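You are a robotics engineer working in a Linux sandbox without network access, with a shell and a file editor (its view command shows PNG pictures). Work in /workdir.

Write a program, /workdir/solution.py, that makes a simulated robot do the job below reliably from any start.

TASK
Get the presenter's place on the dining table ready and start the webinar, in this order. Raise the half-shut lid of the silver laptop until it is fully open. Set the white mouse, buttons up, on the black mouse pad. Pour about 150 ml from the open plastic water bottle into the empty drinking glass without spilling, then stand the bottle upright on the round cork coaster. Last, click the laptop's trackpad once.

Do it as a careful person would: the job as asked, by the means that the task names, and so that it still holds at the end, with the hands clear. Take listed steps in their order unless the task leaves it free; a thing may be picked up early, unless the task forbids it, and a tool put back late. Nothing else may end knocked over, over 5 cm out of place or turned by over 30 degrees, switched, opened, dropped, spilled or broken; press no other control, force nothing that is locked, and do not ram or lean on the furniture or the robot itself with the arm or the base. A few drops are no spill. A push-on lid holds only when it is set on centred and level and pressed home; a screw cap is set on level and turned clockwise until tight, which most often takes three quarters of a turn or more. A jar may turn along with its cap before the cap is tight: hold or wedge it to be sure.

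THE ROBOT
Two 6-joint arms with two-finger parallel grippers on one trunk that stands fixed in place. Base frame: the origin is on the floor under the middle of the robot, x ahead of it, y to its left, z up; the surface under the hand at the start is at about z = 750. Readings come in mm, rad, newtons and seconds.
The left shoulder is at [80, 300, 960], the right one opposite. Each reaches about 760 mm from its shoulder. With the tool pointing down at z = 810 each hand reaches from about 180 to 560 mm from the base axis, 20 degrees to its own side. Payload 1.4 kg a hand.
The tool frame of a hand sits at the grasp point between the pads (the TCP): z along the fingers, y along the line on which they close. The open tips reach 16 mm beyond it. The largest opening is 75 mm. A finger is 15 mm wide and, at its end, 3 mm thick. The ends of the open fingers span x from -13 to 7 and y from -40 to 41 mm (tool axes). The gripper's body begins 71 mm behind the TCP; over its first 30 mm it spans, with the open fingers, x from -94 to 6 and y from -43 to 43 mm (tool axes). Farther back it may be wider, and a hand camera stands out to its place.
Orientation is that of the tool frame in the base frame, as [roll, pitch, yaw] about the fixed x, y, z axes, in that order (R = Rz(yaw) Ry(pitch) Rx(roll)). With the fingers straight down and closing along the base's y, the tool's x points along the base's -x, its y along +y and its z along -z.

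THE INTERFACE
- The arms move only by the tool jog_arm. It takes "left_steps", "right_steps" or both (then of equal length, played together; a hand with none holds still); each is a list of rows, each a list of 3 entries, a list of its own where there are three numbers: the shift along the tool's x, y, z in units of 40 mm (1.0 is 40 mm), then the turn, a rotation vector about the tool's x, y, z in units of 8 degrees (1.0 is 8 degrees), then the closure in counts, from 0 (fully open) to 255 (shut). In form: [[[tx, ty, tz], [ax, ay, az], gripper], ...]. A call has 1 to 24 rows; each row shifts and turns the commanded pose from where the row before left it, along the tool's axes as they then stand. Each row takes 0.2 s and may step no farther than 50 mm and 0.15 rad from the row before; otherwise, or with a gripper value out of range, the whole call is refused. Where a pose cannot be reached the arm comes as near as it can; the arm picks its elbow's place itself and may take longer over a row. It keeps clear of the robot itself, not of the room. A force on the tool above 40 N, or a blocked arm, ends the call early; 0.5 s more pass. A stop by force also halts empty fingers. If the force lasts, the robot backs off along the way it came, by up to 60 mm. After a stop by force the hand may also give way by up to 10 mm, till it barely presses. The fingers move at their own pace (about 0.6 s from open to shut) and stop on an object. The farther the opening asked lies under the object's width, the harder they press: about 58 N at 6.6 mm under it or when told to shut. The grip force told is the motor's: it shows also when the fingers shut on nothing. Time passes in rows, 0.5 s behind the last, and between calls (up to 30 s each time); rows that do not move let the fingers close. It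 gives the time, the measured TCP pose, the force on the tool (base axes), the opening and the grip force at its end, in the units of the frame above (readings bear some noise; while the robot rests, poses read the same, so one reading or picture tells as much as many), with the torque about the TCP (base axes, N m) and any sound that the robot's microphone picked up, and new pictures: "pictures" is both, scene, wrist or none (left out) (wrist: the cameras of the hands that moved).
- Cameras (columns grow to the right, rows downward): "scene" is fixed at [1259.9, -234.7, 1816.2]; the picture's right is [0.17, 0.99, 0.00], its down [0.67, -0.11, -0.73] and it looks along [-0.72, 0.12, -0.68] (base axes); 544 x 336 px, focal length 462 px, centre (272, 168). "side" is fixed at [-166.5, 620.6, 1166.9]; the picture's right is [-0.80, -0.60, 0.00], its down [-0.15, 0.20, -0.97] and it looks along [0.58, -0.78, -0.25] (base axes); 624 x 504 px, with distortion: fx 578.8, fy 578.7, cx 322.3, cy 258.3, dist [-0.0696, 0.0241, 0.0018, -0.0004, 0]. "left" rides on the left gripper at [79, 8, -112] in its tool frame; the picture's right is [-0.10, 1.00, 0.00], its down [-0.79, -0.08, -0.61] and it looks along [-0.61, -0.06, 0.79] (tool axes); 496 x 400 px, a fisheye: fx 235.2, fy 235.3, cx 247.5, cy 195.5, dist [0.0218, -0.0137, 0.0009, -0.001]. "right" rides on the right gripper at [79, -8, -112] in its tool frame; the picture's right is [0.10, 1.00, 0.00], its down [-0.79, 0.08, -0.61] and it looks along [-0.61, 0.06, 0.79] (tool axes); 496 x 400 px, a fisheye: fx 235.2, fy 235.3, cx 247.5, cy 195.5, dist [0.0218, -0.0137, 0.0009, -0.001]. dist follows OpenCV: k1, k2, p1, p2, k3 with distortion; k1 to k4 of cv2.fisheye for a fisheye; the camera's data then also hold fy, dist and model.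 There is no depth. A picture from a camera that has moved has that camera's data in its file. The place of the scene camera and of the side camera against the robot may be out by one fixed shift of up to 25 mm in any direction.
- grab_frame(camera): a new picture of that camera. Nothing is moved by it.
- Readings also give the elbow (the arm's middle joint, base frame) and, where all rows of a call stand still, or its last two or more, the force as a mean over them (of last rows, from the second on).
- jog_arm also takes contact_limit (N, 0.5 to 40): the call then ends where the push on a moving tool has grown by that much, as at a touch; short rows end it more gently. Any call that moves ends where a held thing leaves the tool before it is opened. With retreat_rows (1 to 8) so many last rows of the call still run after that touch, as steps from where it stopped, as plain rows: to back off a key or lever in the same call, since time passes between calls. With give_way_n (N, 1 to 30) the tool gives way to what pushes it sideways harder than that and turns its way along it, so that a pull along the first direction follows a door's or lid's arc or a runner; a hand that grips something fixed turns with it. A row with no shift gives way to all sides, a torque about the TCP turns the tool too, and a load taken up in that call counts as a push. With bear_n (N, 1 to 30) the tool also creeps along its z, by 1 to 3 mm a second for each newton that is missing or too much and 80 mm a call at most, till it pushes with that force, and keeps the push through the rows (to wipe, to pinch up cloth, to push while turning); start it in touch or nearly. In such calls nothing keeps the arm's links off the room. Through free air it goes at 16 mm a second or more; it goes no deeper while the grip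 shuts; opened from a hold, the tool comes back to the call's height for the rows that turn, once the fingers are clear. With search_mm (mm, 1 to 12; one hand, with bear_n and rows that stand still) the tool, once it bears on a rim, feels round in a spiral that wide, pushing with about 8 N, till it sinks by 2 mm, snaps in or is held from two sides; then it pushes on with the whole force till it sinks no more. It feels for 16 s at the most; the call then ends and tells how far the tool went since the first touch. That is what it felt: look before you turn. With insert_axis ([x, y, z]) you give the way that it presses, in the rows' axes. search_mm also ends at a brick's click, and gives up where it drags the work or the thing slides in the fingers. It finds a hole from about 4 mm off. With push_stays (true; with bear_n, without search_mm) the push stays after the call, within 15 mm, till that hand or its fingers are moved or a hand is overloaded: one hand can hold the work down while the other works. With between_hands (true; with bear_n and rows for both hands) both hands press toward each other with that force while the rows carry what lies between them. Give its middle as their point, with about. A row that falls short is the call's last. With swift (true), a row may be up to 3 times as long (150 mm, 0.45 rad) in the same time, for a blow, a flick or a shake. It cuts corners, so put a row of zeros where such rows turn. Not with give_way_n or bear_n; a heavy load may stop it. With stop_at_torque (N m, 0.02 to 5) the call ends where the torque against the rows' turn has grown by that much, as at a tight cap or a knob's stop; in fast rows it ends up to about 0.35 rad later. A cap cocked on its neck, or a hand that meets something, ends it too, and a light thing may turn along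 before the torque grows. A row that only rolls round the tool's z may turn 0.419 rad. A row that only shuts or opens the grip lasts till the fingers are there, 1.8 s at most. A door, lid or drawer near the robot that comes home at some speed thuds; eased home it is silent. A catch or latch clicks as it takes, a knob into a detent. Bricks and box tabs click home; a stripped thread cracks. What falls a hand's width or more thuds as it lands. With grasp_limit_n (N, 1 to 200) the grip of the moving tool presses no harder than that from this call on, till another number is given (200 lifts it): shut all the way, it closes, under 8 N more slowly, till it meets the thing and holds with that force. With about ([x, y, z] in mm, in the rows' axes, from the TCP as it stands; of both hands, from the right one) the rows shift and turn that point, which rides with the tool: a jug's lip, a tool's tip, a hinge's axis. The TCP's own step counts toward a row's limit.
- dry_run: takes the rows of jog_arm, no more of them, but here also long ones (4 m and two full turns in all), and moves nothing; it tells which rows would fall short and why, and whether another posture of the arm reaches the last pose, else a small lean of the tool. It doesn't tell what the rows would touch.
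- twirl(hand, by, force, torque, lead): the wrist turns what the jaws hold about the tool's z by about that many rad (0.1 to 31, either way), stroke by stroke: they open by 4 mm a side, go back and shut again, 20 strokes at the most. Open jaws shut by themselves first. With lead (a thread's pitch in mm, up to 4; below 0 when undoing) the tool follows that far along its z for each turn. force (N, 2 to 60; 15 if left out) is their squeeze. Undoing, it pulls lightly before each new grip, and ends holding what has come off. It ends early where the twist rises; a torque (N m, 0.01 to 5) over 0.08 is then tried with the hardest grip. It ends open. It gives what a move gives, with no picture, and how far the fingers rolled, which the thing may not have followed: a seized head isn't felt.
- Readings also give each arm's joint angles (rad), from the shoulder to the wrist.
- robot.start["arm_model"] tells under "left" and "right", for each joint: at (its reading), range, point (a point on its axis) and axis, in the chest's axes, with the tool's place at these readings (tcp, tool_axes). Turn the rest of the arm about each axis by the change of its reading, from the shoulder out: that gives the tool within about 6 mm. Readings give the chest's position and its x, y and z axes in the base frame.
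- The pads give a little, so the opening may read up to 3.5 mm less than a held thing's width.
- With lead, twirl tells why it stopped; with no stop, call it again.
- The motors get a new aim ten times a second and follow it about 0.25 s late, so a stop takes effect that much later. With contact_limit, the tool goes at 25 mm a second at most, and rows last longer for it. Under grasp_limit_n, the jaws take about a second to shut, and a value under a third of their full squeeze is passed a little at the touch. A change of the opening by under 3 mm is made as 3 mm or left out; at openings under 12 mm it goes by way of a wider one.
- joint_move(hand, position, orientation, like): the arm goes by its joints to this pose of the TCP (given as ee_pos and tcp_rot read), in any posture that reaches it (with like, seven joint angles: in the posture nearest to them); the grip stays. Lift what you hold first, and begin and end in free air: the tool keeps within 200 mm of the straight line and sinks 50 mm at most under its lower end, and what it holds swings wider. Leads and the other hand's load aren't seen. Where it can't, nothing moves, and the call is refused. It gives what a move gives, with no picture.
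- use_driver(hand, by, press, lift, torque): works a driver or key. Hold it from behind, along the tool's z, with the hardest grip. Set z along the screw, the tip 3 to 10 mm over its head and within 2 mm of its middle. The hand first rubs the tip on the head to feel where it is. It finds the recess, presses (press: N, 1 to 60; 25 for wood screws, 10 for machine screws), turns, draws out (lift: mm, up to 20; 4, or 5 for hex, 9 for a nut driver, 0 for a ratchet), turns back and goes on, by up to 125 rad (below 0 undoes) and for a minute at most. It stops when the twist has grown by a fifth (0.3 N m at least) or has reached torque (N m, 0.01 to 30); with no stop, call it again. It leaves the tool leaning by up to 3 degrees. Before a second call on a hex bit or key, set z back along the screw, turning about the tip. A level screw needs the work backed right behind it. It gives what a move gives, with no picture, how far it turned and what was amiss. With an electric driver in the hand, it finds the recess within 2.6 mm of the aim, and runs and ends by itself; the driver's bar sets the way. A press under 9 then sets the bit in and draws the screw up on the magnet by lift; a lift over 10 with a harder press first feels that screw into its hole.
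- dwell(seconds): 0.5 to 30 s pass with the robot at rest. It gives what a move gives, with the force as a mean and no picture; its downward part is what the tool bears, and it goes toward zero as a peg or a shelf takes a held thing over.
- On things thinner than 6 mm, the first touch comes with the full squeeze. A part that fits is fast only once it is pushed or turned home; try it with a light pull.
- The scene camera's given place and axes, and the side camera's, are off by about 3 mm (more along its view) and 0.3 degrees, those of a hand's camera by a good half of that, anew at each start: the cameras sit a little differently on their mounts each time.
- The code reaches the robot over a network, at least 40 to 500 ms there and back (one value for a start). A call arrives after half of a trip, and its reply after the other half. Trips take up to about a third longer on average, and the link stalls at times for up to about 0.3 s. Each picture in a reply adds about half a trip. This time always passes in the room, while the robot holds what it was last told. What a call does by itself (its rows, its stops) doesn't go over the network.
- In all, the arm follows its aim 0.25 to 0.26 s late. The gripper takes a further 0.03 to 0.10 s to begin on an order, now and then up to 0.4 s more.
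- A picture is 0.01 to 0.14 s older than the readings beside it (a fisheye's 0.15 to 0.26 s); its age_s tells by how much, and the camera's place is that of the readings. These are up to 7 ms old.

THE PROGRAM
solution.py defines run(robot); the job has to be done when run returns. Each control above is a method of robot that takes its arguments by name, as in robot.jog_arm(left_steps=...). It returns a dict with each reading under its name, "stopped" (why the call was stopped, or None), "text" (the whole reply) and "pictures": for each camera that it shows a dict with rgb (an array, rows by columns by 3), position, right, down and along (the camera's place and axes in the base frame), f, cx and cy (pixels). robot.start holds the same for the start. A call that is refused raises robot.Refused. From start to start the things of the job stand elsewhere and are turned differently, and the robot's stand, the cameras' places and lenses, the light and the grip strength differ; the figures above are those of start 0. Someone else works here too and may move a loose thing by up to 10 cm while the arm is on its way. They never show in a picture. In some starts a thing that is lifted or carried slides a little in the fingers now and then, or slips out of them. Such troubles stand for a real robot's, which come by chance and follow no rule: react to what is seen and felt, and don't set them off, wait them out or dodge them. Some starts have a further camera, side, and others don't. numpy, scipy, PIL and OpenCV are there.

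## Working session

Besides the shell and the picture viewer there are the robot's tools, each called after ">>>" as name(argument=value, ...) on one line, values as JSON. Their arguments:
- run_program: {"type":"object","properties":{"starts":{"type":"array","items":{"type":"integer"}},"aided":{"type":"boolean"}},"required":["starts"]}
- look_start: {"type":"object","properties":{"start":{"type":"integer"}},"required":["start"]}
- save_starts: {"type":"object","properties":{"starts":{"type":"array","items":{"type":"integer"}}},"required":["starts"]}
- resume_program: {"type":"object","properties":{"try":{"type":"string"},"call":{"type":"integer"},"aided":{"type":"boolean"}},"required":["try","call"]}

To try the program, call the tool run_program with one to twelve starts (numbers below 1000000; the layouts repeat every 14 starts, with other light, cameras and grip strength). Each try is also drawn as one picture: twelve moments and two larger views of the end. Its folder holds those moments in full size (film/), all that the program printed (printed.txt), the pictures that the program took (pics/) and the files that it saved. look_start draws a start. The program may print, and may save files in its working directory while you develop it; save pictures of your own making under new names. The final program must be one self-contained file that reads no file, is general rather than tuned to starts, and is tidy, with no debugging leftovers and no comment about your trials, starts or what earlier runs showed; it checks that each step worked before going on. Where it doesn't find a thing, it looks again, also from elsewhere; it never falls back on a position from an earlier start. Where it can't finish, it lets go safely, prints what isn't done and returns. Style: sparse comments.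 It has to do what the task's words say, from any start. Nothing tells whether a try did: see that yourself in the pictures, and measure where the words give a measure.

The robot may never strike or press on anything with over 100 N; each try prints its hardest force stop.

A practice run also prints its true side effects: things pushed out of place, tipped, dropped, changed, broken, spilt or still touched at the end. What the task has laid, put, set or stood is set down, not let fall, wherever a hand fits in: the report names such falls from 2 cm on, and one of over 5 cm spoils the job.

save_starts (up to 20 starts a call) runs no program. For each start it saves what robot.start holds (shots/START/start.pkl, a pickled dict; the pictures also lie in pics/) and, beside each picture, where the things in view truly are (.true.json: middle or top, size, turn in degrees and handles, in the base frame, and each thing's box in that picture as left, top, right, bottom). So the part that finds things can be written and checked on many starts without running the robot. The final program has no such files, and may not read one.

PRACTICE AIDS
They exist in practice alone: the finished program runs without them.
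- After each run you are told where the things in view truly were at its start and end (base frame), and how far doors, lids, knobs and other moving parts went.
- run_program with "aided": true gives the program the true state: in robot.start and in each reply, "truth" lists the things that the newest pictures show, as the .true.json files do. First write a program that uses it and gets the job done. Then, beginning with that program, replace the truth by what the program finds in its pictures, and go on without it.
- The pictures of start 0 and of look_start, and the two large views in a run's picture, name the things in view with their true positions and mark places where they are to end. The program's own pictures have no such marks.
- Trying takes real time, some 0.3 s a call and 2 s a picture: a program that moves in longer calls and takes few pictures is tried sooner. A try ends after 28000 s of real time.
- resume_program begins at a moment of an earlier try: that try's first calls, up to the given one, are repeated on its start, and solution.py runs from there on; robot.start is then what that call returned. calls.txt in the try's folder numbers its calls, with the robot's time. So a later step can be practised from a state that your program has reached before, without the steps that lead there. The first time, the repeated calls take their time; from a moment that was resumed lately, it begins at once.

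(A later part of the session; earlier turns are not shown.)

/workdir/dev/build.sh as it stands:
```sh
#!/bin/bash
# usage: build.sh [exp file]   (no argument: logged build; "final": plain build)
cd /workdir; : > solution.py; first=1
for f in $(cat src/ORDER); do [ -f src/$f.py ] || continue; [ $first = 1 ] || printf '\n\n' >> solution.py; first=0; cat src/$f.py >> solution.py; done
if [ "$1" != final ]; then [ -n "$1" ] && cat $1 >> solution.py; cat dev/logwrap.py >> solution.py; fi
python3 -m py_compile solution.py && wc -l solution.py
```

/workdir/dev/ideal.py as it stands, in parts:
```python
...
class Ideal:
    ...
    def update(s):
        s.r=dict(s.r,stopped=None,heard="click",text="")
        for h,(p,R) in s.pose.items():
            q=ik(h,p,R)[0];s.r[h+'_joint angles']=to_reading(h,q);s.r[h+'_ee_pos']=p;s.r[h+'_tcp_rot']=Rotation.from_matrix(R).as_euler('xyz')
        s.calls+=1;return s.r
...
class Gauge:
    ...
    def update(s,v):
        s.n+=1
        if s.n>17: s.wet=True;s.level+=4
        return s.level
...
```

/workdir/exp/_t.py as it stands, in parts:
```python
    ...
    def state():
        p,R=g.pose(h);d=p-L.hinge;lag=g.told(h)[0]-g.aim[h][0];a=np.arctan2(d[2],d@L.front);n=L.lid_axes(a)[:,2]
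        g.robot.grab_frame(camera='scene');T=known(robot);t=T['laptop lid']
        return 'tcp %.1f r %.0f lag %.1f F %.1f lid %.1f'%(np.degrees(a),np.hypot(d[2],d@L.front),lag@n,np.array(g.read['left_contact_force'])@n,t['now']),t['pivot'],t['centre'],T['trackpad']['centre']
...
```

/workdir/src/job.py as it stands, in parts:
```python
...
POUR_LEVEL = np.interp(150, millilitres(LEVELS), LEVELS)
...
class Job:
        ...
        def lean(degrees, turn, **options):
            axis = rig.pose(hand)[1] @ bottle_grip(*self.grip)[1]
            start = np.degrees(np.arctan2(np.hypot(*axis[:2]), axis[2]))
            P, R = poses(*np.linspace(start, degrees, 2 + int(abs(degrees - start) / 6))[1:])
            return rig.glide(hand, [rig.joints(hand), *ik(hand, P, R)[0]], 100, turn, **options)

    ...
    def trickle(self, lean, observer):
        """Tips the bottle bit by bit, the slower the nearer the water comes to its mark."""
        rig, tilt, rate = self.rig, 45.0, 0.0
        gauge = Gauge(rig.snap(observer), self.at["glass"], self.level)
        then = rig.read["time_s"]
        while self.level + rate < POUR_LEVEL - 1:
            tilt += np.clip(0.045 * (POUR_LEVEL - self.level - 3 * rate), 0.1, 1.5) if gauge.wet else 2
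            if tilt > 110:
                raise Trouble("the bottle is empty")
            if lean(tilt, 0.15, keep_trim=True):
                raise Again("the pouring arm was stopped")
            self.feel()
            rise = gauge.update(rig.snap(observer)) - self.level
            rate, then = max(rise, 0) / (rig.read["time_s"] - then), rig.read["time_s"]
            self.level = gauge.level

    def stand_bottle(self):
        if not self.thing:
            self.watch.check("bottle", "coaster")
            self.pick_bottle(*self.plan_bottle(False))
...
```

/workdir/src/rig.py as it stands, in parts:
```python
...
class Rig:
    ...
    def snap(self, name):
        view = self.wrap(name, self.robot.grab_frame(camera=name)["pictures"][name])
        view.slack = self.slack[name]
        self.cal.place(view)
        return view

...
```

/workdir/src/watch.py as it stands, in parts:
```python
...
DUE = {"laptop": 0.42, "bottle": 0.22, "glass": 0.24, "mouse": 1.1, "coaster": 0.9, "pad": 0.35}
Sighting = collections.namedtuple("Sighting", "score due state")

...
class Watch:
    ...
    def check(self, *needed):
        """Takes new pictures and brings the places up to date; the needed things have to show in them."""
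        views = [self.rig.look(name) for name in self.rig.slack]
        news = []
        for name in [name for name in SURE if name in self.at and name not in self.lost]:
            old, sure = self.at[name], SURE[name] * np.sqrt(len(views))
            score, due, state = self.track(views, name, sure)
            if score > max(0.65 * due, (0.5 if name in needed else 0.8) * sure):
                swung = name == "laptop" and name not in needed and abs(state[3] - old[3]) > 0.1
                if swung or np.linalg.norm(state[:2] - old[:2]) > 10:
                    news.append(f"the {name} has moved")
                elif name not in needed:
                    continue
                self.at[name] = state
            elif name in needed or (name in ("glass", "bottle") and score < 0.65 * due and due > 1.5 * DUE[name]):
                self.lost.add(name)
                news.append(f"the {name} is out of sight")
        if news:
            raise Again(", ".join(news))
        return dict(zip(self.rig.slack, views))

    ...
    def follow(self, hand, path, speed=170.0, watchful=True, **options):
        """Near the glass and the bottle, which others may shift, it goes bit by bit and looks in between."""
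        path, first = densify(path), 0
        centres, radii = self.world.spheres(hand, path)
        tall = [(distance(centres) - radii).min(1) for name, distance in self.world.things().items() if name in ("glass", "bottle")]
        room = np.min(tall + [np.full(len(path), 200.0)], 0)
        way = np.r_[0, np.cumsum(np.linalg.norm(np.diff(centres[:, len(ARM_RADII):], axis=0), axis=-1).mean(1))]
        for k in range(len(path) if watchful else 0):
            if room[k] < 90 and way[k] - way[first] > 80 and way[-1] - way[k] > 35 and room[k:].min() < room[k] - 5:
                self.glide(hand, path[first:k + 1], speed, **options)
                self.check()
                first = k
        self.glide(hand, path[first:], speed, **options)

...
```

View /workdir/view/b.png

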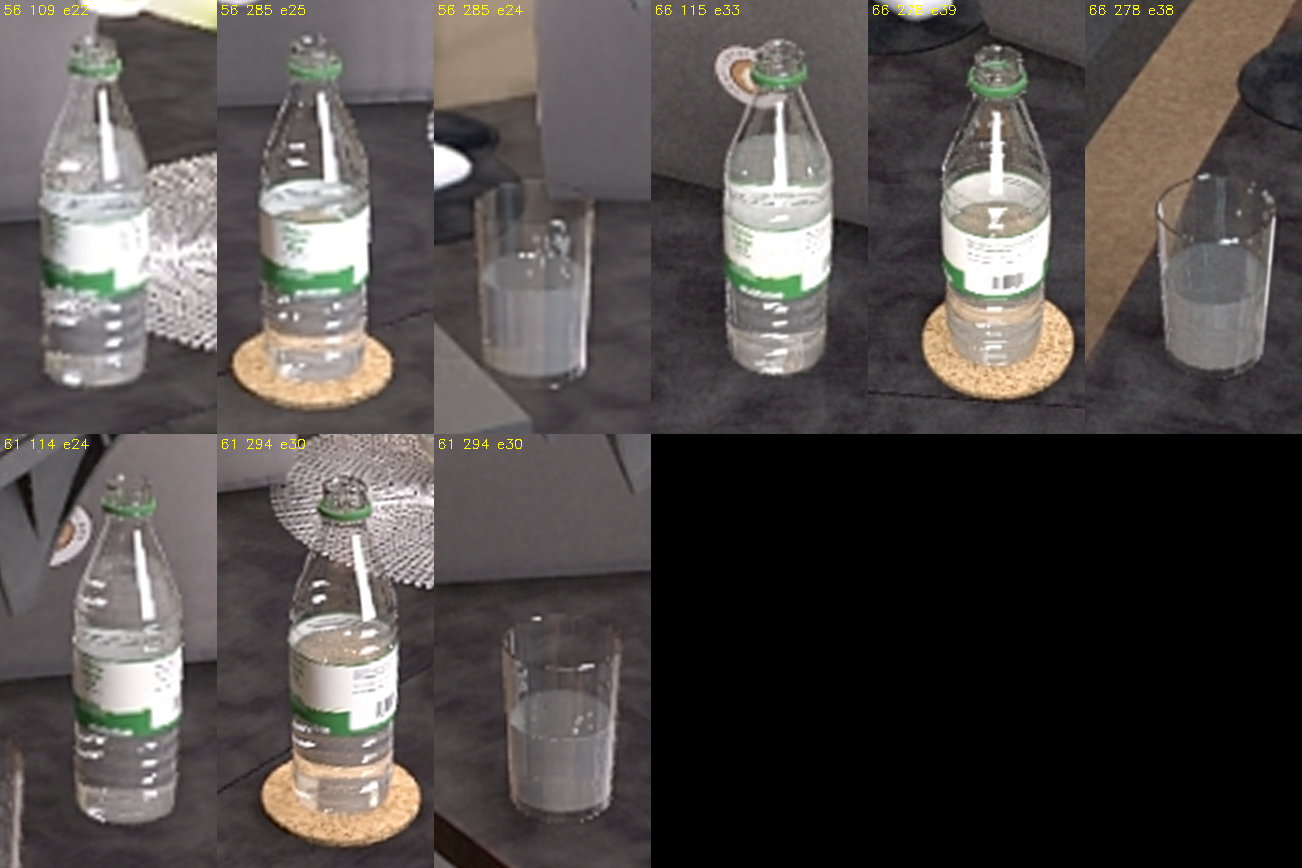

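```bash
cd /workdir; python3 - <<'E'
p='src/job.py';s=open(p).read()
s=s.replace("while self.level + rate < POUR_LEVEL - 1:","while self.level + rate < POUR_LEVEL:")
s=s.replace("""            self.level = gauge.level

""","""            self.level = gauge.level
        lean(50, 0.45, keep_trim=True)
        self.level = gauge.update(rig.snap(observer))

""")
open(p,'w').write(s)
p='src/watch.py';s=open(p).read()
s=s.replace("""                if swung or np.linalg.norm(state[:2] - old[:2]) > 10:""","""                if swung or np.linalg.norm(state[:2] - old[:2]) > (10 if name in needed + TALL else 25):""")
s=s.replace("""elif name in needed or (name in ("glass", "bottle") and""","""elif name in needed or (name in TALL and""")
s=s.replace("""if name in ("glass", "bottle")]""","""if name in TALL]""")
s=s.replace("""Sighting = collections""","""TALL = ("glass", "bottle")
Sighting = collections""")
open(p,'w').write(s)
E
grep -n TALL src/*.py; dev/build.sh
```

```text
src/watch.py:7:TALL = ("glass", "bottle")
src/watch.py:108:                if swung or np.linalg.norm(state[:2] - old[:2]) > (10 if name in needed + TALL else 25):
src/watch.py:113:            elif name in needed or (name in TALL and score < 0.65 * due and due > 1.5 * DUE[name]):
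src/watch.py:129:        tall = [(distance(centres) - radii).min(1) for name, distance in self.world.things().items() if name in TALL]
1821 solution.py
```

>>> run_program(starts=[100,101,102,103,104,105,106,107,108,109])

```text
start 100: the program ran to its end; ended at 105 s after 76 calls; force stops 0; side effects: none; picture: runs/026_start100/film.png
truly, at the start (base frame, mm): laptop lid middle [546.0, 161.0, 847.0], turned to 44.8 degrees (shut 0.0, open 105.0); computer mouse middle [240.0, 8.0, 764.0], turned 126.0 degrees; mouse pad middle [274.0, 252.0, 762.0], turned 0.0 degrees; water bottle middle [451.0, -99.0, 856.0], turned 70.0 degrees; drinking glass middle [242.0, -152.0, 805.0], turned -115.0 degrees; cork coaster middle [348.0, -339.0, 753.0], turned 43.0 degrees; trackpad middle [601.0, 259.0, 765.0], slid to -0.0 (shut 0.0, open 1.0); lid middle [500.0, -350.0, 756.0], turned 0.0 degrees; right arrow key middle [456.0, 265.0, 764.0], slid to -0.0 (shut 0.0, open 2.0); enter key middle [443.0, 228.0, 764.0], slid to -0.0 (shut 0.0, open 2.0); right shift key middle [457.0, 242.0, 764.0], slid to -0.0 (shut 0.0, open 2.0); down arrow key middle [473.0, 255.0, 764.0], slid to -0.0 (shut 0.0, open 2.0); quote key middle [466.0, 215.0, 764.0], slid to -0.0 (shut 0.0, open 2.0); up arrow key middle [489.0, 246.0, 764.0], slid to -0.0 (shut 0.0, open 2.0); slash key middle [484.0, 227.0, 764.0], slid to -0.0 (shut 0.0, open 2.0); left arrow key middle [506.0, 237.0, 764.0], slid to -0.0 (shut 0.0, open 2.0)
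truly, at the end (base frame, mm): laptop lid middle [488.0, 59.0, 869.0], turned to 107.9 degrees (shut 0.0, open 105.0); computer mouse middle [240.0, 8.0, 764.0], turned 126.0 degrees; mouse pad middle [274.0, 252.0, 762.0], turned 0.0 degrees; water bottle middle [451.0, -99.0, 856.0], turned 70.0 degrees; drinking glass middle [242.0, -152.0, 805.0], turned -115.0 degrees; cork coaster middle [348.0, -339.0, 753.0], turned 43.0 degrees; trackpad middle [601.0, 257.0, 766.0], slid to -0.0 (shut 0.0, open 1.0); backslash key middle [427.0, 213.0, 765.0], slid to -0.0 (shut 0.0, open 2.0); right arrow key middle [456.0, 263.0, 765.0], slid to -0.0 (shut 0.0, open 2.0); power key middle [410.0, 182.0, 765.0], slid to -0.0 (shut 0.0, open 2.0); delete key middle [422.0, 194.0, 765.0], slid to -0.0 (shut 0.0, open 2.0); enter key middle [443.0, 227.0, 765.0], slid to -0.0 (shut 0.0, open 2.0); right shift key middle [457.0, 241.0, 765.0], slid to -0.0 (shut 0.0, open 2.0); right bracket key middle [444.0, 204.0, 765.0], slid to -0.0 (shut 0.0, open 2.0); down arrow key middle [473.0, 254.0, 765.0], slid to -0.0 (shut 0.0, open 2.0); louder key middle [427.0, 172.0, 765.0], slid to -0.0 (shut 0.0, open 2.0)
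truly, parts that move: laptop lid turns from 0 (shut) to 105 (open) degrees: 44.8 at the start, 44.8 to 107.9 on the way, 107.9 at the end; trackpad slides from 0 (shut) to 1 (open) mm: -0 at the start, -0 to -0 on the way, -0 at the end; right arrow key slides from 0 (shut) to 2 (open) mm: -0 at the start, -0 to -0 on the way, -0 at the end; enter key slides from 0 (shut) to 2 (open) mm: -0 at the start, -0 to -0 on the way, -0 at the end; right shift key slides from 0 (shut) to 2 (open) mm: -0 at the start, -0 to -0 on the way, -0 at the end; down arrow key slides from 0 (shut) to 2 (open) mm: -0 at the start, -0 to -0 on the way, -0 at the end; quote key slides from 0 (shut) to 2 (open) mm: -0 at the start, -0 to -0 on the way, -0 at the end; up arrow key slides from 0 (shut) to 2 (open) mm: -0 at the start, -0 to -0 on the way, -0 at the end
Stopped: neither hand has room for the next move
Not done: set the mouse on its pad; pour the water; stand the bottle on the coaster; click the trackpad

start 101: the program ran to its end; ended at 346 s after 324 calls; force stops 0; side effects: none; picture: runs/026_start101/film.png
truly, at the start (base frame, mm): laptop lid middle [596.0, 111.0, 846.0], turned to 44.3 degrees (shut 0.0, open 105.0); computer mouse middle [271.0, -9.0, 764.0], turned 160.0 degrees; mouse pad middle [324.0, 202.0, 762.0], turned 0.0 degrees; water bottle middle [470.0, -98.0, 856.0], turned 155.0 degrees; drinking glass middle [464.0, -214.0, 805.0], turned -171.0 degrees; cork coaster middle [412.0, -329.0, 753.0], turned 5.0 degrees; trackpad middle [651.0, 209.0, 765.0], slid to -0.0 (shut 0.0, open 1.0); right arrow key middle [506.0, 215.0, 764.0], slid to -0.0 (shut 0.0, open 2.0); right shift key middle [507.0, 192.0, 764.0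], slid to -0.0 (shut 0.0, open 2.0); enter key middle [493.0, 178.0, 764.0], slid to -0.0 (shut 0.0, open 2.0); down arrow key middle [523.0, 205.0, 764.0], slid to -0.0 (shut 0.0, open 2.0); backslash key middle [478.0, 165.0, 764.0], slid to -0.0 (shut 0.0, open 2.0); delete key middle [473.0, 145.0, 764.0], slid to -0.0 (shut 0.0, open 2.0); right bracket key middle [495.0, 155.0, 764.0], slid to -0.0 (shut 0.0, open 2.0); up arrow key middle [539.0, 196.0, 764.0], slid to -0.0 (shut 0.0, open 2.0); quote key middle [516.0, 165.0, 764.0], slid to -0.0 (shut 0.0, open 2.0)
truly, at the end (base frame, mm): laptop lid middle [537.0, 8.0, 868.0], turned to 109.0 degrees (shut 0.0, open 105.0); computer mouse middle [323.0, 186.0, 768.0], turned -74.0 degrees; mouse pad middle [324.0, 202.0, 762.0], turned 0.0 degrees; water bottle middle [416.0, -332.0, 862.0], turned -157.0 degrees; drinking glass middle [464.0, -214.0, 805.0], turned -171.0 degrees; cork coaster middle [412.0, -329.0, 753.0], turned 5.0 degrees; trackpad middle [651.0, 207.0, 766.0], slid to -0.0 (shut 0.0, open 1.0); left mouse button middle [343.0, 208.0, 771.0], slid to -0.0 (shut 0.0, open 1.0); right mouse button middle [352.0, 178.0, 771.0], slid to -0.0 (shut 0.0, open 1.0); backslash key middle [477.0, 163.0, 765.0], slid to -0.0 (shut 0.0, open 2.0); enter key middle [493.0, 177.0, 765.0], slid to -0.0 (shut 0.0, open 2.0); power key middle [460.0, 132.0, 765.0], slid to -0.0 (shut 0.0, open 2.0); delete key middle [472.0, 144.0, 765.0], slid to -0.0 (shut 0.0, open 2.0); right shift key middle [507.0, 191.0, 765.0], slid to -0.0 (shut 0.0, open 2.0); down arrow key middle [523.0, 204.0, 765.0], slid to -0.0 (shut 0.0, open 2.0); louder key middle [477.0, 122.0, 765.0], slid to -0.0 (shut 0.0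, open 2.0)
truly, parts that move: laptop lid turns from 0 (shut) to 105 (open) degrees: 44.3 at the start, 44.3 to 109 on the way, 109 at the end; trackpad slides from 0 (shut) to 1 (open) mm: -0 at the start, -0 to 1 on the way, -0 at the end; right arrow key slides from 0 (shut) to 2 (open) mm: -0 at the start, -0 to -0 on the way, -0 at the end; right shift key slides from 0 (shut) to 2 (open) mm: -0 at the start, -0 to -0 on the way, -0 at the end; enter key slides from 0 (shut) to 2 (open) mm: -0 at the start, -0 to -0 on the way, -0 at the end; down arrow key slides from 0 (shut) to 2 (open) mm: -0 at the start, -0 to -0 on the way, -0 at the end; backslash key slides from 0 (shut) to 2 (open) mm: -0 at the start, -0 to -0 on the way, -0 at the end; delete key slides from 0 (shut) to 2 (open) mm: -0 at the start, -0 to -0 on the way, -0 at the end
All done, with about 151 ml in the glass.

start 102: the program ran to its end; ended at 336 s after 297 calls; force stops 0; side effects: none; picture: runs/026_start102/film.png
truly, at the start (base frame, mm): laptop lid middle [646.0, 111.0, 847.0], turned to 44.8 degrees (shut 0.0, open 105.0); computer mouse middle [326.0, -26.0, 764.0], turned -59.0 degrees; mouse pad middle [374.0, 202.0, 762.0], turned 0.0 degrees; water bottle middle [532.0, -190.0, 856.0], turned 126.0 degrees; drinking glass middle [340.0, -179.0, 805.0], turned 161.0 degrees; cork coaster middle [349.0, -312.0, 753.0], turned 30.0 degrees; trackpad middle [701.0, 209.0, 765.0], slid to -0.0 (shut 0.0, open 1.0); right arrow key middle [556.0, 215.0, 764.0], slid to -0.0 (shut 0.0, open 2.0); right shift key middle [557.0, 192.0, 764.0], slid to -0.0 (shut 0.0, open 2.0); down arrow key middle [573.0, 205.0, 764.0], slid to -0.0 (shut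 0.0, open 2.0); delete key middle [523.0, 145.0, 764.0], slid to -0.0 (shut 0.0, open 2.0); up arrow key middle [589.0, 196.0, 764.0], slid to -0.0 (shut 0.0, open 2.0); slash key middle [584.0, 177.0, 764.0], slid to -0.0 (shut 0.0, open 2.0); lid middle [600.0, -400.0, 756.0], turned 0.0 degrees; left arrow key middle [606.0, 187.0, 764.0], slid to -0.0 (shut 0.0, open 2.0); period key middle [601.0, 167.0, 764.0], slid to -0.0 (shut 0.0, open 2.0)
truly, at the end (base frame, mm): laptop lid middle [589.0, 11.0, 869.0], turned to 106.6 degrees (shut 0.0, open 105.0); computer mouse middle [371.0, 187.0, 768.0], turned 105.0 degrees; mouse pad middle [374.0, 202.0, 762.0], turned 0.0 degrees; water bottle middle [355.0, -314.0, 862.0], turned 136.0 degrees; drinking glass middle [340.0, -179.0, 805.0], turned 161.0 degrees; cork coaster middle [349.0, -312.0, 753.0], turned 30.0 degrees; trackpad middle [701.0, 207.0, 766.0], slid to -0.0 (shut 0.0, open 1.0); right mouse button middle [342.0, 196.0, 771.0], slid to -0.0 (shut 0.0, open 1.0); left mouse button middle [350.0, 166.0, 771.0], slid to -0.0 (shut 0.0, open 1.0); right arrow key middle [556.0, 213.0, 765.0], slid to -0.0 (shut 0.0, open 2.0); delete key middle [522.0, 144.0, 765.0], slid to -0.0 (shut 0.0, open 2.0); enter key middle [543.0, 177.0, 765.0], slid to -0.0 (shut 0.0, open 2.0); right shift key middle [557.0, 191.0, 765.0], slid to -0.0 (shut 0.0, open 2.0); down arrow key middle [572.0, 204.0, 765.0], slid to -0.0 (shut 0.0, open 2.0); louder key middle [527.0, 122.0, 765.0], slid to -0.0 (shut 0.0, open 2.0); equals key middle [543.0, 132.0, 765.0], slid to -0.0 (shut 0.0, open 2.0)
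truly, parts that move: laptop lid turns from 0 (shut) to 105 (open) degrees: 44.8 at the start, 44.8 to 106.6 on the way, 106.6 at the end; trackpad slides from 0 (shut) to 1 (open) mm: -0 at the start, -0 to 1 on the way, -0 at the end; right arrow key slides from 0 (shut) to 2 (open) mm: -0 at the start, -0 to -0 on the way, -0 at the end; right shift key slides from 0 (shut) to 2 (open) mm: -0 at the start, -0 to -0 on the way, -0 at the end; down arrow key slides from 0 (shut) to 2 (open) mm: -0 at the start, -0 to -0 on the way, -0 at the end; delete key slides from 0 (shut) to 2 (open) mm: -0 at the start, -0 to -0 on the way, -0 at the end; up arrow key slides from 0 (shut) to 2 (open) mm: -0 at the start, -0 to -0 on the way, -0 at the end; slash key slides from 0 (shut) to 2 (open) mm: -0 at the start, -0 to -0 on the way, -0 at the end
All done, with about 151 ml in the glass.

start 103: the program ran to its end; ended at 318 s after 301 calls; force stops 0; side effects: none; picture: runs/026_start103/film.png
truly, at the start (base frame, mm): laptop lid middle [646.0, 111.0, 847.0], turned to 44.8 degrees (shut 0.0, open 105.0); computer mouse middle [334.0, -76.0, 764.0], turned 81.0 degrees; mouse pad middle [374.0, 202.0, 762.0], turned 0.0 degrees; water bottle middle [526.0, -135.0, 856.0], turned -86.0 degrees; drinking glass middle [353.0, -187.0, 805.0], turned -109.0 degrees; cork coaster middle [422.0, -397.0, 753.0], turned 100.0 degrees; trackpad middle [701.0, 209.0, 765.0], slid to -0.0 (shut 0.0, open 1.0); right arrow key middle [556.0, 215.0, 764.0], slid to -0.0 (shut 0.0, open 2.0); delete key middle [523.0, 145.0, 764.0], slid to -0.0 (shut 0.0, open 2.0); power key middle [510.0, 133.0, 764.0], slid to -0.0 (shut 0.0, open 2.0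); lid middle [600.0, -400.0, 756.0], turned 0.0 degrees; left mouse button middle [306.0, -87.0, 767.0], slid to -0.0 (shut 0.0, open 1.0); mouse wheel middle [309.0, -72.0, 768.0], turned to 0.0 degrees (shut 0.0, open 360.0); right mouse button middle [311.0, -56.0, 767.0], slid to -0.0 (shut 0.0, open 1.0); laptop middle [667.0, 149.0, 758.0], turned 151.0 degrees; slide clicker middle [600.0, -550.0, 759.0], turned 0.0 degrees
truly, at the end (base frame, mm): laptop lid middle [588.0, 9.0, 869.0], turned to 107.9 degrees (shut 0.0, open 105.0); computer mouse middle [367.0, 180.0, 768.0], turned 89.0 degrees; mouse pad middle [374.0, 202.0, 762.0], turned 0.0 degrees; water bottle middle [425.0, -394.0, 862.0], turned -111.0 degrees; drinking glass middle [353.0, -187.0, 805.0], turned -109.0 degrees; cork coaster middle [422.0, -397.0, 753.0], turned 100.0 degrees; trackpad middle [701.0, 207.0, 766.0], slid to -0.0 (shut 0.0, open 1.0); right mouse button middle [341.0, 196.0, 771.0], slid to -0.0 (shut 0.0, open 1.0); left mouse button middle [341.0, 165.0, 771.0], slid to -0.0 (shut 0.0, open 1.0); power key middle [510.0, 132.0, 765.0], slid to -0.0 (shut 0.0, open 2.0); right arrow key middle [556.0, 213.0, 765.0], slid to -0.0 (shut 0.0, open 2.0); delete key middle [522.0, 144.0, 765.0], slid to -0.0 (shut 0.0, open 2.0); enter key middle [543.0, 176.0, 765.0], slid to -0.0 (shut 0.0, open 2.0); right shift key middle [557.0, 191.0, 765.0], slid to -0.0 (shut 0.0, open 2.0); right bracket key middle [544.0, 154.0, 765.0], slid to -0.0 (shut 0.0, open 2.0); louder key middle [527.0, 122.0, 765.0], slid to -0.0 (shut 0.0, open 2.0)
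truly, parts that move: laptop lid turns from 0 (shut) to 105 (open) degrees: 44.8 at the start, 44.8 to 107.9 on the way, 107.9 at the end; trackpad slides from 0 (shut) to 1 (open) mm: -0 at the start, -0 to 1 on the way, -0 at the end; right arrow key slides from 0 (shut) to 2 (open) mm: -0 at the start, -0 to -0 on the way, -0 at the end; delete key slides from 0 (shut) to 2 (open) mm: -0 at the start, -0 to -0 on the way, -0 at the end; power key slides from 0 (shut) to 2 (open) mm: -0 at the start, -0 to -0 on the way, -0 at the end; left mouse button slides from 0 (shut) to 1 (open) mm: -0 at the start, -0 to -0 on the way, -0 at the end; mouse wheel turns from 0 (shut) to 360 (open) degrees: 0 at the start, 0 to 0 on the way, 0 at the end; right mouse button slides from 0 (shut) to 1 (open) mm: -0 at the start, -0 to -0 on the way, -0 at the end
All done, with about 148 ml in the glass.

start 104: the program ran to its end; ended at 289 s after 202 calls; force stops 0; side effects: none; picture: runs/026_start104/film.png
truly, at the start (base frame, mm): laptop lid middle [596.0, 61.0, 847.0], turned to 44.8 degrees (shut 0.0, open 105.0); computer mouse middle [275.0, -92.0, 764.0], turned 54.0 degrees; mouse pad middle [324.0, 152.0, 762.0], turned 0.0 degrees; water bottle middle [556.0, -306.0, 856.0], turned 162.0 degrees; drinking glass middle [425.0, -151.0, 805.0], turned -88.0 degrees; cork coaster middle [310.0, -366.0, 753.0], turned -179.0 degrees; trackpad middle [651.0, 159.0, 765.0], slid to -0.0 (shut 0.0, open 1.0); right arrow key middle [506.0, 165.0, 764.0], slid to -0.0 (shut 0.0, open 2.0); down arrow key middle [523.0, 155.0, 764.0], slid to -0.0 (shut 0.0, open 2.0); right shift key middle [507.0, 142.0, 764.0], slid to -0.0 (shut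 0.0, open 2.0); enter key middle [493.0, 128.0, 764.0], slid to -0.0 (shut 0.0, open 2.0); backslash key middle [478.0, 115.0, 764.0], slid to -0.0 (shut 0.0, open 2.0); up arrow key middle [539.0, 146.0, 764.0], slid to -0.0 (shut 0.0, open 2.0); lid middle [550.0, -450.0, 756.0], turned 0.0 degrees; right bracket key middle [495.0, 105.0, 764.0], slid to -0.0 (shut 0.0, open 2.0); delete key middle [473.0, 95.0, 764.0], slid to -0.0 (shut 0.0, open 2.0)
truly, at the end (base frame, mm): laptop lid middle [539.0, -40.0, 869.0], turned to 107.4 degrees (shut 0.0, open 105.0); computer mouse middle [316.0, 132.0, 768.0], turned 106.0 degrees; mouse pad middle [324.0, 152.0, 762.0], turned 0.0 degrees; water bottle middle [429.0, -246.0, 856.0], turned -149.0 degrees; drinking glass middle [478.0, -177.0, 805.0], turned -86.0 degrees; cork coaster middle [310.0, -366.0, 753.0], turned -179.0 degrees; trackpad middle [651.0, 157.0, 766.0], slid to -0.0 (shut 0.0, open 1.0); right mouse button middle [287.0, 140.0, 771.0], slid to -0.0 (shut 0.0, open 1.0); mouse wheel middle [291.0, 125.0, 772.0], turned to 0.0 degrees (shut 0.0, open 360.0); left mouse button middle [296.0, 110.0, 771.0], slid to -0.0 (shut 0.0, open 1.0); right arrow key middle [506.0, 164.0, 765.0], slid to -0.0 (shut 0.0, open 2.0); backslash key middle [477.0, 114.0, 765.0], slid to -0.0 (shut 0.0, open 2.0); enter key middle [493.0, 127.0, 765.0], slid to -0.0 (shut 0.0, open 2.0); right shift key middle [507.0, 141.0, 765.0], slid to -0.0 (shut 0.0, open 2.0); delete key middle [472.0, 95.0, 765.0], slid to -0.0 (shut 0.0, open 2.0); power key middle [460.0, 82.0, 765.0], slid to -0.0 (shut 0.0, open 2.0)
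truly, parts that move: laptop lid turns from 0 (shut) to 105 (open) degrees: 44.8 at the start, 44.8 to 107.4 on the way, 107.4 at the end; trackpad slides from 0 (shut) to 1 (open) mm: -0 at the start, -0 to -0 on the way, -0 at the end; right arrow key slides from 0 (shut) to 2 (open) mm: -0 at the start, -0 to -0 on the way, -0 at the end; down arrow key slides from 0 (shut) to 2 (open) mm: -0 at the start, -0 to -0 on the way, -0 at the end; right shift key slides from 0 (shut) to 2 (open) mm: -0 at the start, -0 to -0 on the way, -0 at the end; enter key slides from 0 (shut) to 2 (open) mm: -0 at the start, -0 to -0 on the way, -0 at the end; backslash key slides from 0 (shut) to 2 (open) mm: -0 at the start, -0 to -0 on the way, -0 at the end; up arrow key slides from 0 (shut) to 2 (open) mm: -0 at the start, -0 to -0 on the way, -0 at the end
Trying anew to pour the water: the glass is out of sight
Stopped: there is no room to pour with the glass in view
Not done: pour the water; stand the bottle on the coaster; click the trackpad

start 105: the program ran to its end; ended at 365 s after 320 calls; force stops 0; side effects: none; picture: runs/026_start105/film.png
truly, at the start (base frame, mm): laptop lid middle [646.0, 161.0, 847.0], turned to 44.8 degrees (shut 0.0, open 105.0); computer mouse middle [383.0, 31.0, 764.0], turned 98.0 degrees; mouse pad middle [374.0, 252.0, 762.0], turned 0.0 degrees; water bottle middle [586.0, -198.0, 856.0], turned -85.0 degrees; drinking glass middle [465.0, -70.0, 805.0], turned 8.0 degrees; cork coaster middle [379.0, -219.0, 753.0], turned 177.0 degrees; trackpad middle [701.0, 259.0, 765.0], slid to -0.0 (shut 0.0, open 1.0); right arrow key middle [556.0, 265.0, 764.0], slid to -0.0 (shut 0.0, open 2.0);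 enter key middle [543.0, 228.0, 764.0], slid to -0.0 (shut 0.0, open 2.0); right shift key middle [557.0, 242.0, 764.0], slid to -0.0 (shut 0.0, open 2.0); down arrow key middle [573.0, 255.0, 764.0], slid to -0.0 (shut 0.0, open 2.0); quote key middle [566.0, 215.0, 764.0], slid to -0.0 (shut 0.0, open 2.0); up arrow key middle [589.0, 246.0, 764.0], slid to -0.0 (shut 0.0, open 2.0); slash key middle [584.0, 227.0, 764.0], slid to -0.0 (shut 0.0, open 2.0); lid middle [600.0, -350.0, 756.0], turned 0.0 degrees; left arrow key middle [606.0, 237.0, 764.0], slid to -0.0 (shut 0.0, open 2.0)
truly, at the end (base frame, mm): laptop lid middle [589.0, 60.0, 869.0], turned to 107.2 degrees (shut 0.0, open 105.0); computer mouse middle [366.0, 233.0, 768.0], turned 88.0 degrees; mouse pad middle [374.0, 252.0, 762.0], turned 0.0 degrees; water bottle middle [382.0, -221.0, 862.0], turned -42.0 degrees; drinking glass middle [465.0, -70.0, 805.0], turned 8.0 degrees; cork coaster middle [379.0, -219.0, 753.0], turned 177.0 degrees; trackpad middle [701.0, 257.0, 766.0], slid to -0.0 (shut 0.0, open 1.0); right mouse button middle [341.0, 249.0, 771.0], slid to -0.0 (shut 0.0, open 1.0); left mouse button middle [340.0, 218.0, 771.0], slid to -0.0 (shut 0.0, open 1.0); power key middle [510.0, 182.0, 765.0], slid to -0.0 (shut 0.0, open 2.0); backslash key middle [527.0, 214.0, 765.0], slid to -0.0 (shut 0.0, open 2.0); delete key middle [522.0, 194.0, 765.0], slid to -0.0 (shut 0.0, open 2.0); enter key middle [543.0, 227.0, 765.0], slid to -0.0 (shut 0.0, open 2.0); right arrow key middle [556.0, 264.0, 765.0], slid to -0.0 (shut 0.0, open 2.0); louder key middle [527.0, 172.0, 765.0], slid to -0.0 (shut 0.0, open 2.0); right bracket key middle [544.0, 204.0, 765.0], slid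 to -0.0 (shut 0.0, open 2.0)
truly, parts that move: laptop lid turns from 0 (shut) to 105 (open) degrees: 44.8 at the start, 44.8 to 107.2 on the way, 107.2 at the end; trackpad slides from 0 (shut) to 1 (open) mm: -0 at the start, -0 to 1 on the way, -0 at the end; right arrow key slides from 0 (shut) to 2 (open) mm: -0 at the start, -0 to -0 on the way, -0 at the end; enter key slides from 0 (shut) to 2 (open) mm: -0 at the start, -0 to -0 on the way, -0 at the end; right shift key slides from 0 (shut) to 2 (open) mm: -0 at the start, -0 to -0 on the way, -0 at the end; down arrow key slides from 0 (shut) to 2 (open) mm: -0 at the start, -0 to -0 on the way, -0 at the end; quote key slides from 0 (shut) to 2 (open) mm: -0 at the start, -0 to -0 on the way, -0 at the end; up arrow key slides from 0 (shut) to 2 (open) mm: -0 at the start, -0 to -0 on the way, -0 at the end
Trying anew to stand the bottle on the coaster: the bottle is not over its place
All done, with about 147 ml in the glass.

start 106: the program ran to its end; ended at 318 s after 248 calls; force stops 0; side effects: none; picture: runs/026_start106/film.png
truly, at the start (base frame, mm): laptop lid middle [596.0, 111.0, 847.0], turned to 44.8 degrees (shut 0.0, open 105.0); computer mouse middle [268.0, 0.0, 764.0], turned 167.0 degrees; mouse pad middle [324.0, 202.0, 762.0], turned 0.0 degrees; water bottle middle [574.0, -183.0, 856.0], turned -166.0 degrees; drinking glass middle [406.0, -123.0, 805.0], turned 131.0 degrees; cork coaster middle [384.0, -264.0, 753.0], turned 116.0 degrees; trackpad middle [651.0, 209.0, 765.0], slid to -0.0 (shut 0.0, open 1.0); right arrow key middle [506.0, 215.0, 764.0], slid to -0.0 (shut 0.0, open 2.0); right shift key middle [507.0, 192.0, 764.0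], slid to -0.0 (shut 0.0, open 2.0); backslash key middle [478.0, 165.0, 764.0], slid to -0.0 (shut 0.0, open 2.0); down arrow key middle [523.0, 205.0, 764.0], slid to -0.0 (shut 0.0, open 2.0); delete key middle [473.0, 145.0, 764.0], slid to -0.0 (shut 0.0, open 2.0); right bracket key middle [495.0, 155.0, 764.0], slid to -0.0 (shut 0.0, open 2.0); up arrow key middle [539.0, 196.0, 764.0], slid to -0.0 (shut 0.0, open 2.0); lid middle [550.0, -400.0, 756.0], turned 0.0 degrees; left arrow key middle [556.0, 187.0, 764.0], slid to -0.0 (shut 0.0, open 2.0)
truly, at the end (base frame, mm): laptop lid middle [539.0, 11.0, 869.0], turned to 106.9 degrees (shut 0.0, open 105.0); computer mouse middle [320.0, 183.0, 768.0], turned -74.0 degrees; mouse pad middle [324.0, 202.0, 762.0], turned 0.0 degrees; water bottle middle [388.0, -264.0, 862.0], turned -133.0 degrees; drinking glass middle [406.0, -123.0, 805.0], turned 131.0 degrees; cork coaster middle [384.0, -264.0, 753.0], turned 116.0 degrees; trackpad middle [651.0, 207.0, 766.0], slid to -0.0 (shut 0.0, open 1.0); left mouse button middle [341.0, 206.0, 771.0], slid to -0.0 (shut 0.0, open 1.0); right mouse button middle [349.0, 176.0, 771.0], slid to -0.0 (shut 0.0, open 1.0); right arrow key middle [506.0, 214.0, 765.0], slid to -0.0 (shut 0.0, open 2.0); enter key middle [493.0, 177.0, 765.0], slid to -0.0 (shut 0.0, open 2.0); right shift key middle [507.0, 191.0, 765.0], slid to -0.0 (shut 0.0, open 2.0); down arrow key middle [523.0, 204.0, 765.0], slid to -0.0 (shut 0.0, open 2.0); up arrow key middle [539.0, 195.0, 765.0], slid to -0.0 (shut 0.0, open 2.0); slash key middle [534.0, 176.0, 765.0], slid to -0.0 (shut 0.0, open 2.0); lid middle [550.0, -400.0, 756.0], turned 0.0 degrees
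truly, parts that move: laptop lid turns from 0 (shut) to 105 (open) degrees: 44.8 at the start, 44.8 to 106.9 on the way, 106.9 at the end; trackpad slides from 0 (shut) to 1 (open) mm: -0 at the start, -0 to 1 on the way, -0 at the end; right arrow key slides from 0 (shut) to 2 (open) mm: -0 at the start, -0 to -0 on the way, -0 at the end; right shift key slides from 0 (shut) to 2 (open) mm: -0 at the start, -0 to -0 on the way, -0 at the end; backslash key slides from 0 (shut) to 2 (open) mm: -0 at the start, -0 to -0 on the way, -0 at the end; down arrow key slides from 0 (shut) to 2 (open) mm: -0 at the start, -0 to -0 on the way, -0 at the end; delete key slides from 0 (shut) to 2 (open) mm: -0 at the start, -0 to -0 on the way, -0 at the end; right bracket key slides from 0 (shut) to 2 (open) mm: -0 at the start, -0 to -0 on the way, -0 at the end
All done, with about 164 ml in the glass.

start 107: the program ran to its end; ended at 358 s after 299 calls; force stops 0; side effects: none; picture: runs/026_start107/film.png
truly, at the start (base frame, mm): laptop lid middle [696.0, 111.0, 847.0], turned to 44.8 degrees (shut 0.0, open 105.0); computer mouse middle [427.0, -6.0, 764.0], turned -104.0 degrees; mouse pad middle [424.0, 202.0, 762.0], turned 0.0 degrees; water bottle middle [599.0, -141.0, 856.0], turned -99.0 degrees; drinking glass middle [402.0, -96.0, 805.0], turned 88.0 degrees; cork coaster middle [550.0, -287.0, 753.0], turned 76.0 degrees; trackpad middle [751.0, 209.0, 765.0], slid to -0.0 (shut 0.0, open 1.0); right arrow key middle [606.0, 215.0, 764.0], slid to -0.0 (shut 0.0, open 2.0); backslash key middle [578.0, 165.0, 764.0], slid to -0.0 (shut 0.0, open 2.0); enter key middle [593.0, 178.0, 764.0], slid to -0.0 (shut 0.0,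 open 2.0); delete key middle [573.0, 145.0, 764.0], slid to -0.0 (shut 0.0, open 2.0); right shift key middle [607.0, 192.0, 764.0], slid to -0.0 (shut 0.0, open 2.0); down arrow key middle [623.0, 205.0, 764.0], slid to -0.0 (shut 0.0, open 2.0); right bracket key middle [595.0, 155.0, 764.0], slid to -0.0 (shut 0.0, open 2.0); quote key middle [616.0, 165.0, 764.0], slid to -0.0 (shut 0.0, open 2.0); equals key middle [594.0, 134.0, 764.0], slid to -0.0 (shut 0.0, open 2.0)
truly, at the end (base frame, mm): laptop lid middle [639.0, 11.0, 869.0], turned to 106.9 degrees (shut 0.0, open 105.0); computer mouse middle [416.0, 181.0, 768.0], turned -90.0 degrees; mouse pad middle [424.0, 202.0, 762.0], turned 0.0 degrees; water bottle middle [553.0, -288.0, 862.0], turned -114.0 degrees; drinking glass middle [402.0, -96.0, 805.0], turned 88.0 degrees; cork coaster middle [550.0, -287.0, 753.0], turned 76.0 degrees; trackpad middle [751.0, 207.0, 766.0], slid to -0.0 (shut 0.0, open 1.0); left mouse button middle [441.0, 197.0, 771.0], slid to -0.0 (shut 0.0, open 1.0); right mouse button middle [441.0, 166.0, 771.0], slid to -0.0 (shut 0.0, open 1.0)
truly, parts that move: laptop lid turns from 0 (shut) to 105 (open) degrees: 44.8 at the start, 44.8 to 106.9 on the way, 106.9 at the end; trackpad slides from 0 (shut) to 1 (open) mm: -0 at the start, -0 to 1 on the way, -0 at the end; right arrow key slides from 0 (shut) to 2 (open) mm: -0 at the start, -0 to -0 on the way, -0 at the end; backslash key slides from 0 (shut) to 2 (open) mm: -0 at the start, -0 to -0 on the way, -0 at the end; enter key slides from 0 (shut) to 2 (open) mm: -0 at the start, -0 to -0 on the way, -0 at the end; delete key slides from 0 (shut) to 2 (open) mm: -0 at the start, -0 to -0 on the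 way, -0 at the end; right shift key slides from 0 (shut) to 2 (open) mm: -0 at the start, -0 to -0 on the way, -0 at the end; down arrow key slides from 0 (shut) to 2 (open) mm: -0 at the start, -0 to -0 on the way, -0 at the end
All done, with about 153 ml in the glass.

start 108: the program ran to its end; ended at 378 s after 311 calls; force stops 0; side effects: none; picture: runs/026_start108/film.png
truly, at the start (base frame, mm): laptop lid middle [596.0, 161.0, 847.0], turned to 44.8 degrees (shut 0.0, open 105.0); computer mouse middle [303.0, 6.0, 764.0], turned 23.0 degrees; mouse pad middle [324.0, 252.0, 762.0], turned 0.0 degrees; water bottle middle [543.0, -84.0, 856.0], turned -47.0 degrees; drinking glass middle [306.0, -156.0, 805.0], turned -18.0 degrees; cork coaster middle [447.0, -231.0, 753.0], turned 160.0 degrees; trackpad middle [651.0, 259.0, 765.0], slid to -0.0 (shut 0.0, open 1.0); right arrow key middle [506.0, 265.0, 764.0], slid to -0.0 (shut 0.0, open 2.0); enter key middle [493.0, 228.0, 764.0], slid to -0.0 (shut 0.0, open 2.0); right shift key middle [507.0, 242.0, 764.0], slid to -0.0 (shut 0.0, open 2.0); delete key middle [473.0, 195.0, 764.0], slid to -0.0 (shut 0.0, open 2.0); down arrow key middle [523.0, 255.0, 764.0], slid to -0.0 (shut 0.0, open 2.0); up arrow key middle [539.0, 246.0, 764.0], slid to -0.0 (shut 0.0, open 2.0); slash key middle [534.0, 227.0, 764.0], slid to -0.0 (shut 0.0, open 2.0); lid middle [550.0, -350.0, 756.0], turned 0.0 degrees; left arrow key middle [556.0, 237.0, 764.0], slid to -0.0 (shut 0.0, open 2.0)
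truly, at the end (base frame, mm): laptop lid middle [538.0, 59.0, 869.0], turned to 108.1 degrees (shut 0.0, open 105.0); computer mouse middle [323.0, 233.0, 768.0], turned 46.0 degrees; mouse pad middle [324.0, 252.0, 762.0], turned 0.0 degrees; water bottle middle [444.0, -229.0, 862.0], turned -91.0 degrees; drinking glass middle [306.0, -156.0, 805.0], turned -18.0 degrees; cork coaster middle [447.0, -231.0, 753.0], turned 160.0 degrees; trackpad middle [651.0, 257.0, 766.0], slid to -0.0 (shut 0.0, open 1.0); mouse wheel middle [305.0, 251.0, 772.0], turned to 0.0 degrees (shut 0.0, open 360.0); right mouse button middle [316.0, 262.0, 771.0], slid to -0.0 (shut 0.0, open 1.0); left mouse button middle [294.0, 240.0, 771.0], slid to -0.0 (shut 0.0, open 1.0); backslash key middle [477.0, 213.0, 765.0], slid to -0.0 (shut 0.0, open 2.0); power key middle [460.0, 182.0, 765.0], slid to -0.0 (shut 0.0, open 2.0); delete key middle [472.0, 194.0, 765.0], slid to -0.0 (shut 0.0, open 2.0); enter key middle [493.0, 226.0, 765.0], slid to -0.0 (shut 0.0, open 2.0); right arrow key middle [506.0, 263.0, 765.0], slid to -0.0 (shut 0.0, open 2.0); right shift key middle [507.0, 241.0, 765.0], slid to -0.0 (shut 0.0, open 2.0)
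truly, parts that move: laptop lid turns from 0 (shut) to 105 (open) degrees: 44.8 at the start, 44.8 to 108.1 on the way, 108.1 at the end; trackpad slides from 0 (shut) to 1 (open) mm: -0 at the start, -0 to 1 on the way, -0 at the end; right arrow key slides from 0 (shut) to 2 (open) mm: -0 at the start, -0 to -0 on the way, -0 at the end; enter key slides from 0 (shut) to 2 (open) mm: -0 at the start, -0 to -0 on the way, -0 at the end; right shift key slides from 0 (shut) to 2 (open) mm: -0 at the start, -0 to -0 on the way, -0 at the end; delete key slides from 0 (shut) to 2 (open) mm: -0 at the start, -0 to -0 on the way, -0 at the end; down arrow key slides from 0 (shut) to 2 (open) mm: -0 at the start, -0 to -0 on the way, -0 at the end; up arrow key slides from 0 (shut) to 2 (open) mm: -0 at the start, -0 to -0 on the way, -0 at the end
All done, with about 148 ml in the glass.

start 109: the program ran to its end; ended at 311 s after 287 calls; force stops 0; side effects: none; picture: runs/026_start109/film.png
truly, at the start (base frame, mm): laptop lid middle [596.0, 61.0, 847.0], turned to 44.8 degrees (shut 0.0, open 105.0); computer mouse middle [288.0, -90.0, 764.0], turned -53.0 degrees; mouse pad middle [324.0, 152.0, 762.0], turned 0.0 degrees; water bottle middle [569.0, -214.0, 856.0], turned 32.0 degrees; drinking glass middle [399.0, -211.0, 805.0], turned 32.0 degrees; cork coaster middle [418.0, -393.0, 753.0], turned 151.0 degrees; trackpad middle [651.0, 159.0, 765.0], slid to -0.0 (shut 0.0, open 1.0); right arrow key middle [506.0, 165.0, 764.0], slid to -0.0 (shut 0.0, open 2.0); down arrow key middle [523.0, 155.0, 764.0], slid to -0.0 (shut 0.0, open 2.0); right shift key middle [507.0, 142.0, 764.0], slid to -0.0 (shut 0.0, open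 2.0); enter key middle [493.0, 128.0, 764.0], slid to -0.0 (shut 0.0, open 2.0); backslash key middle [478.0, 115.0, 764.0], slid to -0.0 (shut 0.0, open 2.0); up arrow key middle [539.0, 146.0, 764.0], slid to -0.0 (shut 0.0, open 2.0); lid middle [550.0, -450.0, 756.0], turned 0.0 degrees; right bracket key middle [495.0, 105.0, 764.0], slid to -0.0 (shut 0.0, open 2.0); delete key middle [473.0, 95.0, 764.0], slid to -0.0 (shut 0.0, open 2.0)
truly, at the end (base frame, mm): laptop lid middle [538.0, -40.0, 869.0], turned to 107.7 degrees (shut 0.0, open 105.0); computer mouse middle [318.0, 135.0, 768.0], turned -75.0 degrees; mouse pad middle [324.0, 152.0, 762.0], turned 0.0 degrees; water bottle middle [420.0, -397.0, 862.0], turned 7.0 degrees; drinking glass middle [399.0, -211.0, 805.0], turned 32.0 degrees; cork coaster middle [418.0, -393.0, 753.0], turned 151.0 degrees; trackpad middle [651.0, 157.0, 766.0], slid to -0.0 (shut 0.0, open 1.0); left mouse button middle [339.0, 157.0, 771.0], slid to -0.0 (shut 0.0, open 1.0); right mouse button middle [347.0, 127.0, 771.0], slid to -0.0 (shut 0.0, open 1.0); enter key middle [493.0, 127.0, 765.0], slid to -0.0 (shut 0.0, open 2.0); right shift key middle [507.0, 141.0, 765.0], slid to -0.0 (shut 0.0, open 2.0); delete key middle [472.0, 95.0, 765.0], slid to -0.0 (shut 0.0, open 2.0); right bracket key middle [494.0, 104.0, 765.0], slid to -0.0 (shut 0.0, open 2.0); lid middle [550.0, -450.0, 756.0], turned 0.0 degrees; quote key middle [516.0, 114.0, 765.0], slid to -0.0 (shut 0.0, open 2.0); louder key middle [477.0, 72.0, 765.0], slid to -0.0 (shut 0.0, open 2.0)
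truly, parts that move: laptop lid turns from 0 (shut) to 105 (open) degrees: 44.8 at the start, 44.8 to 107.7 on the way, 107.7 at the end; trackpad slides from 0 (shut) to 1 (open) mm: -0 at the start, -0 to 1 on the way, -0 at the end; right arrow key slides from 0 (shut) to 2 (open) mm: -0 at the start, -0 to -0 on the way, -0 at the end; down arrow key slides from 0 (shut) to 2 (open) mm: -0 at the start, -0 to -0 on the way, -0 at the end; right shift key slides from 0 (shut) to 2 (open) mm: -0 at the start, -0 to -0 on the way, -0 at the end; enter key slides from 0 (shut) to 2 (open) mm: -0 at the start, -0 to -0 on the way, -0 at the end; backslash key slides from 0 (shut) to 2 (open) mm: -0 at the start, -0 to -0 on the way, -0 at the end; up arrow key slides from 0 (shut) to 2 (open) mm: -0 at the start, -0 to -0 on the way, -0 at the end
All done, with about 148 ml in the glass.
```

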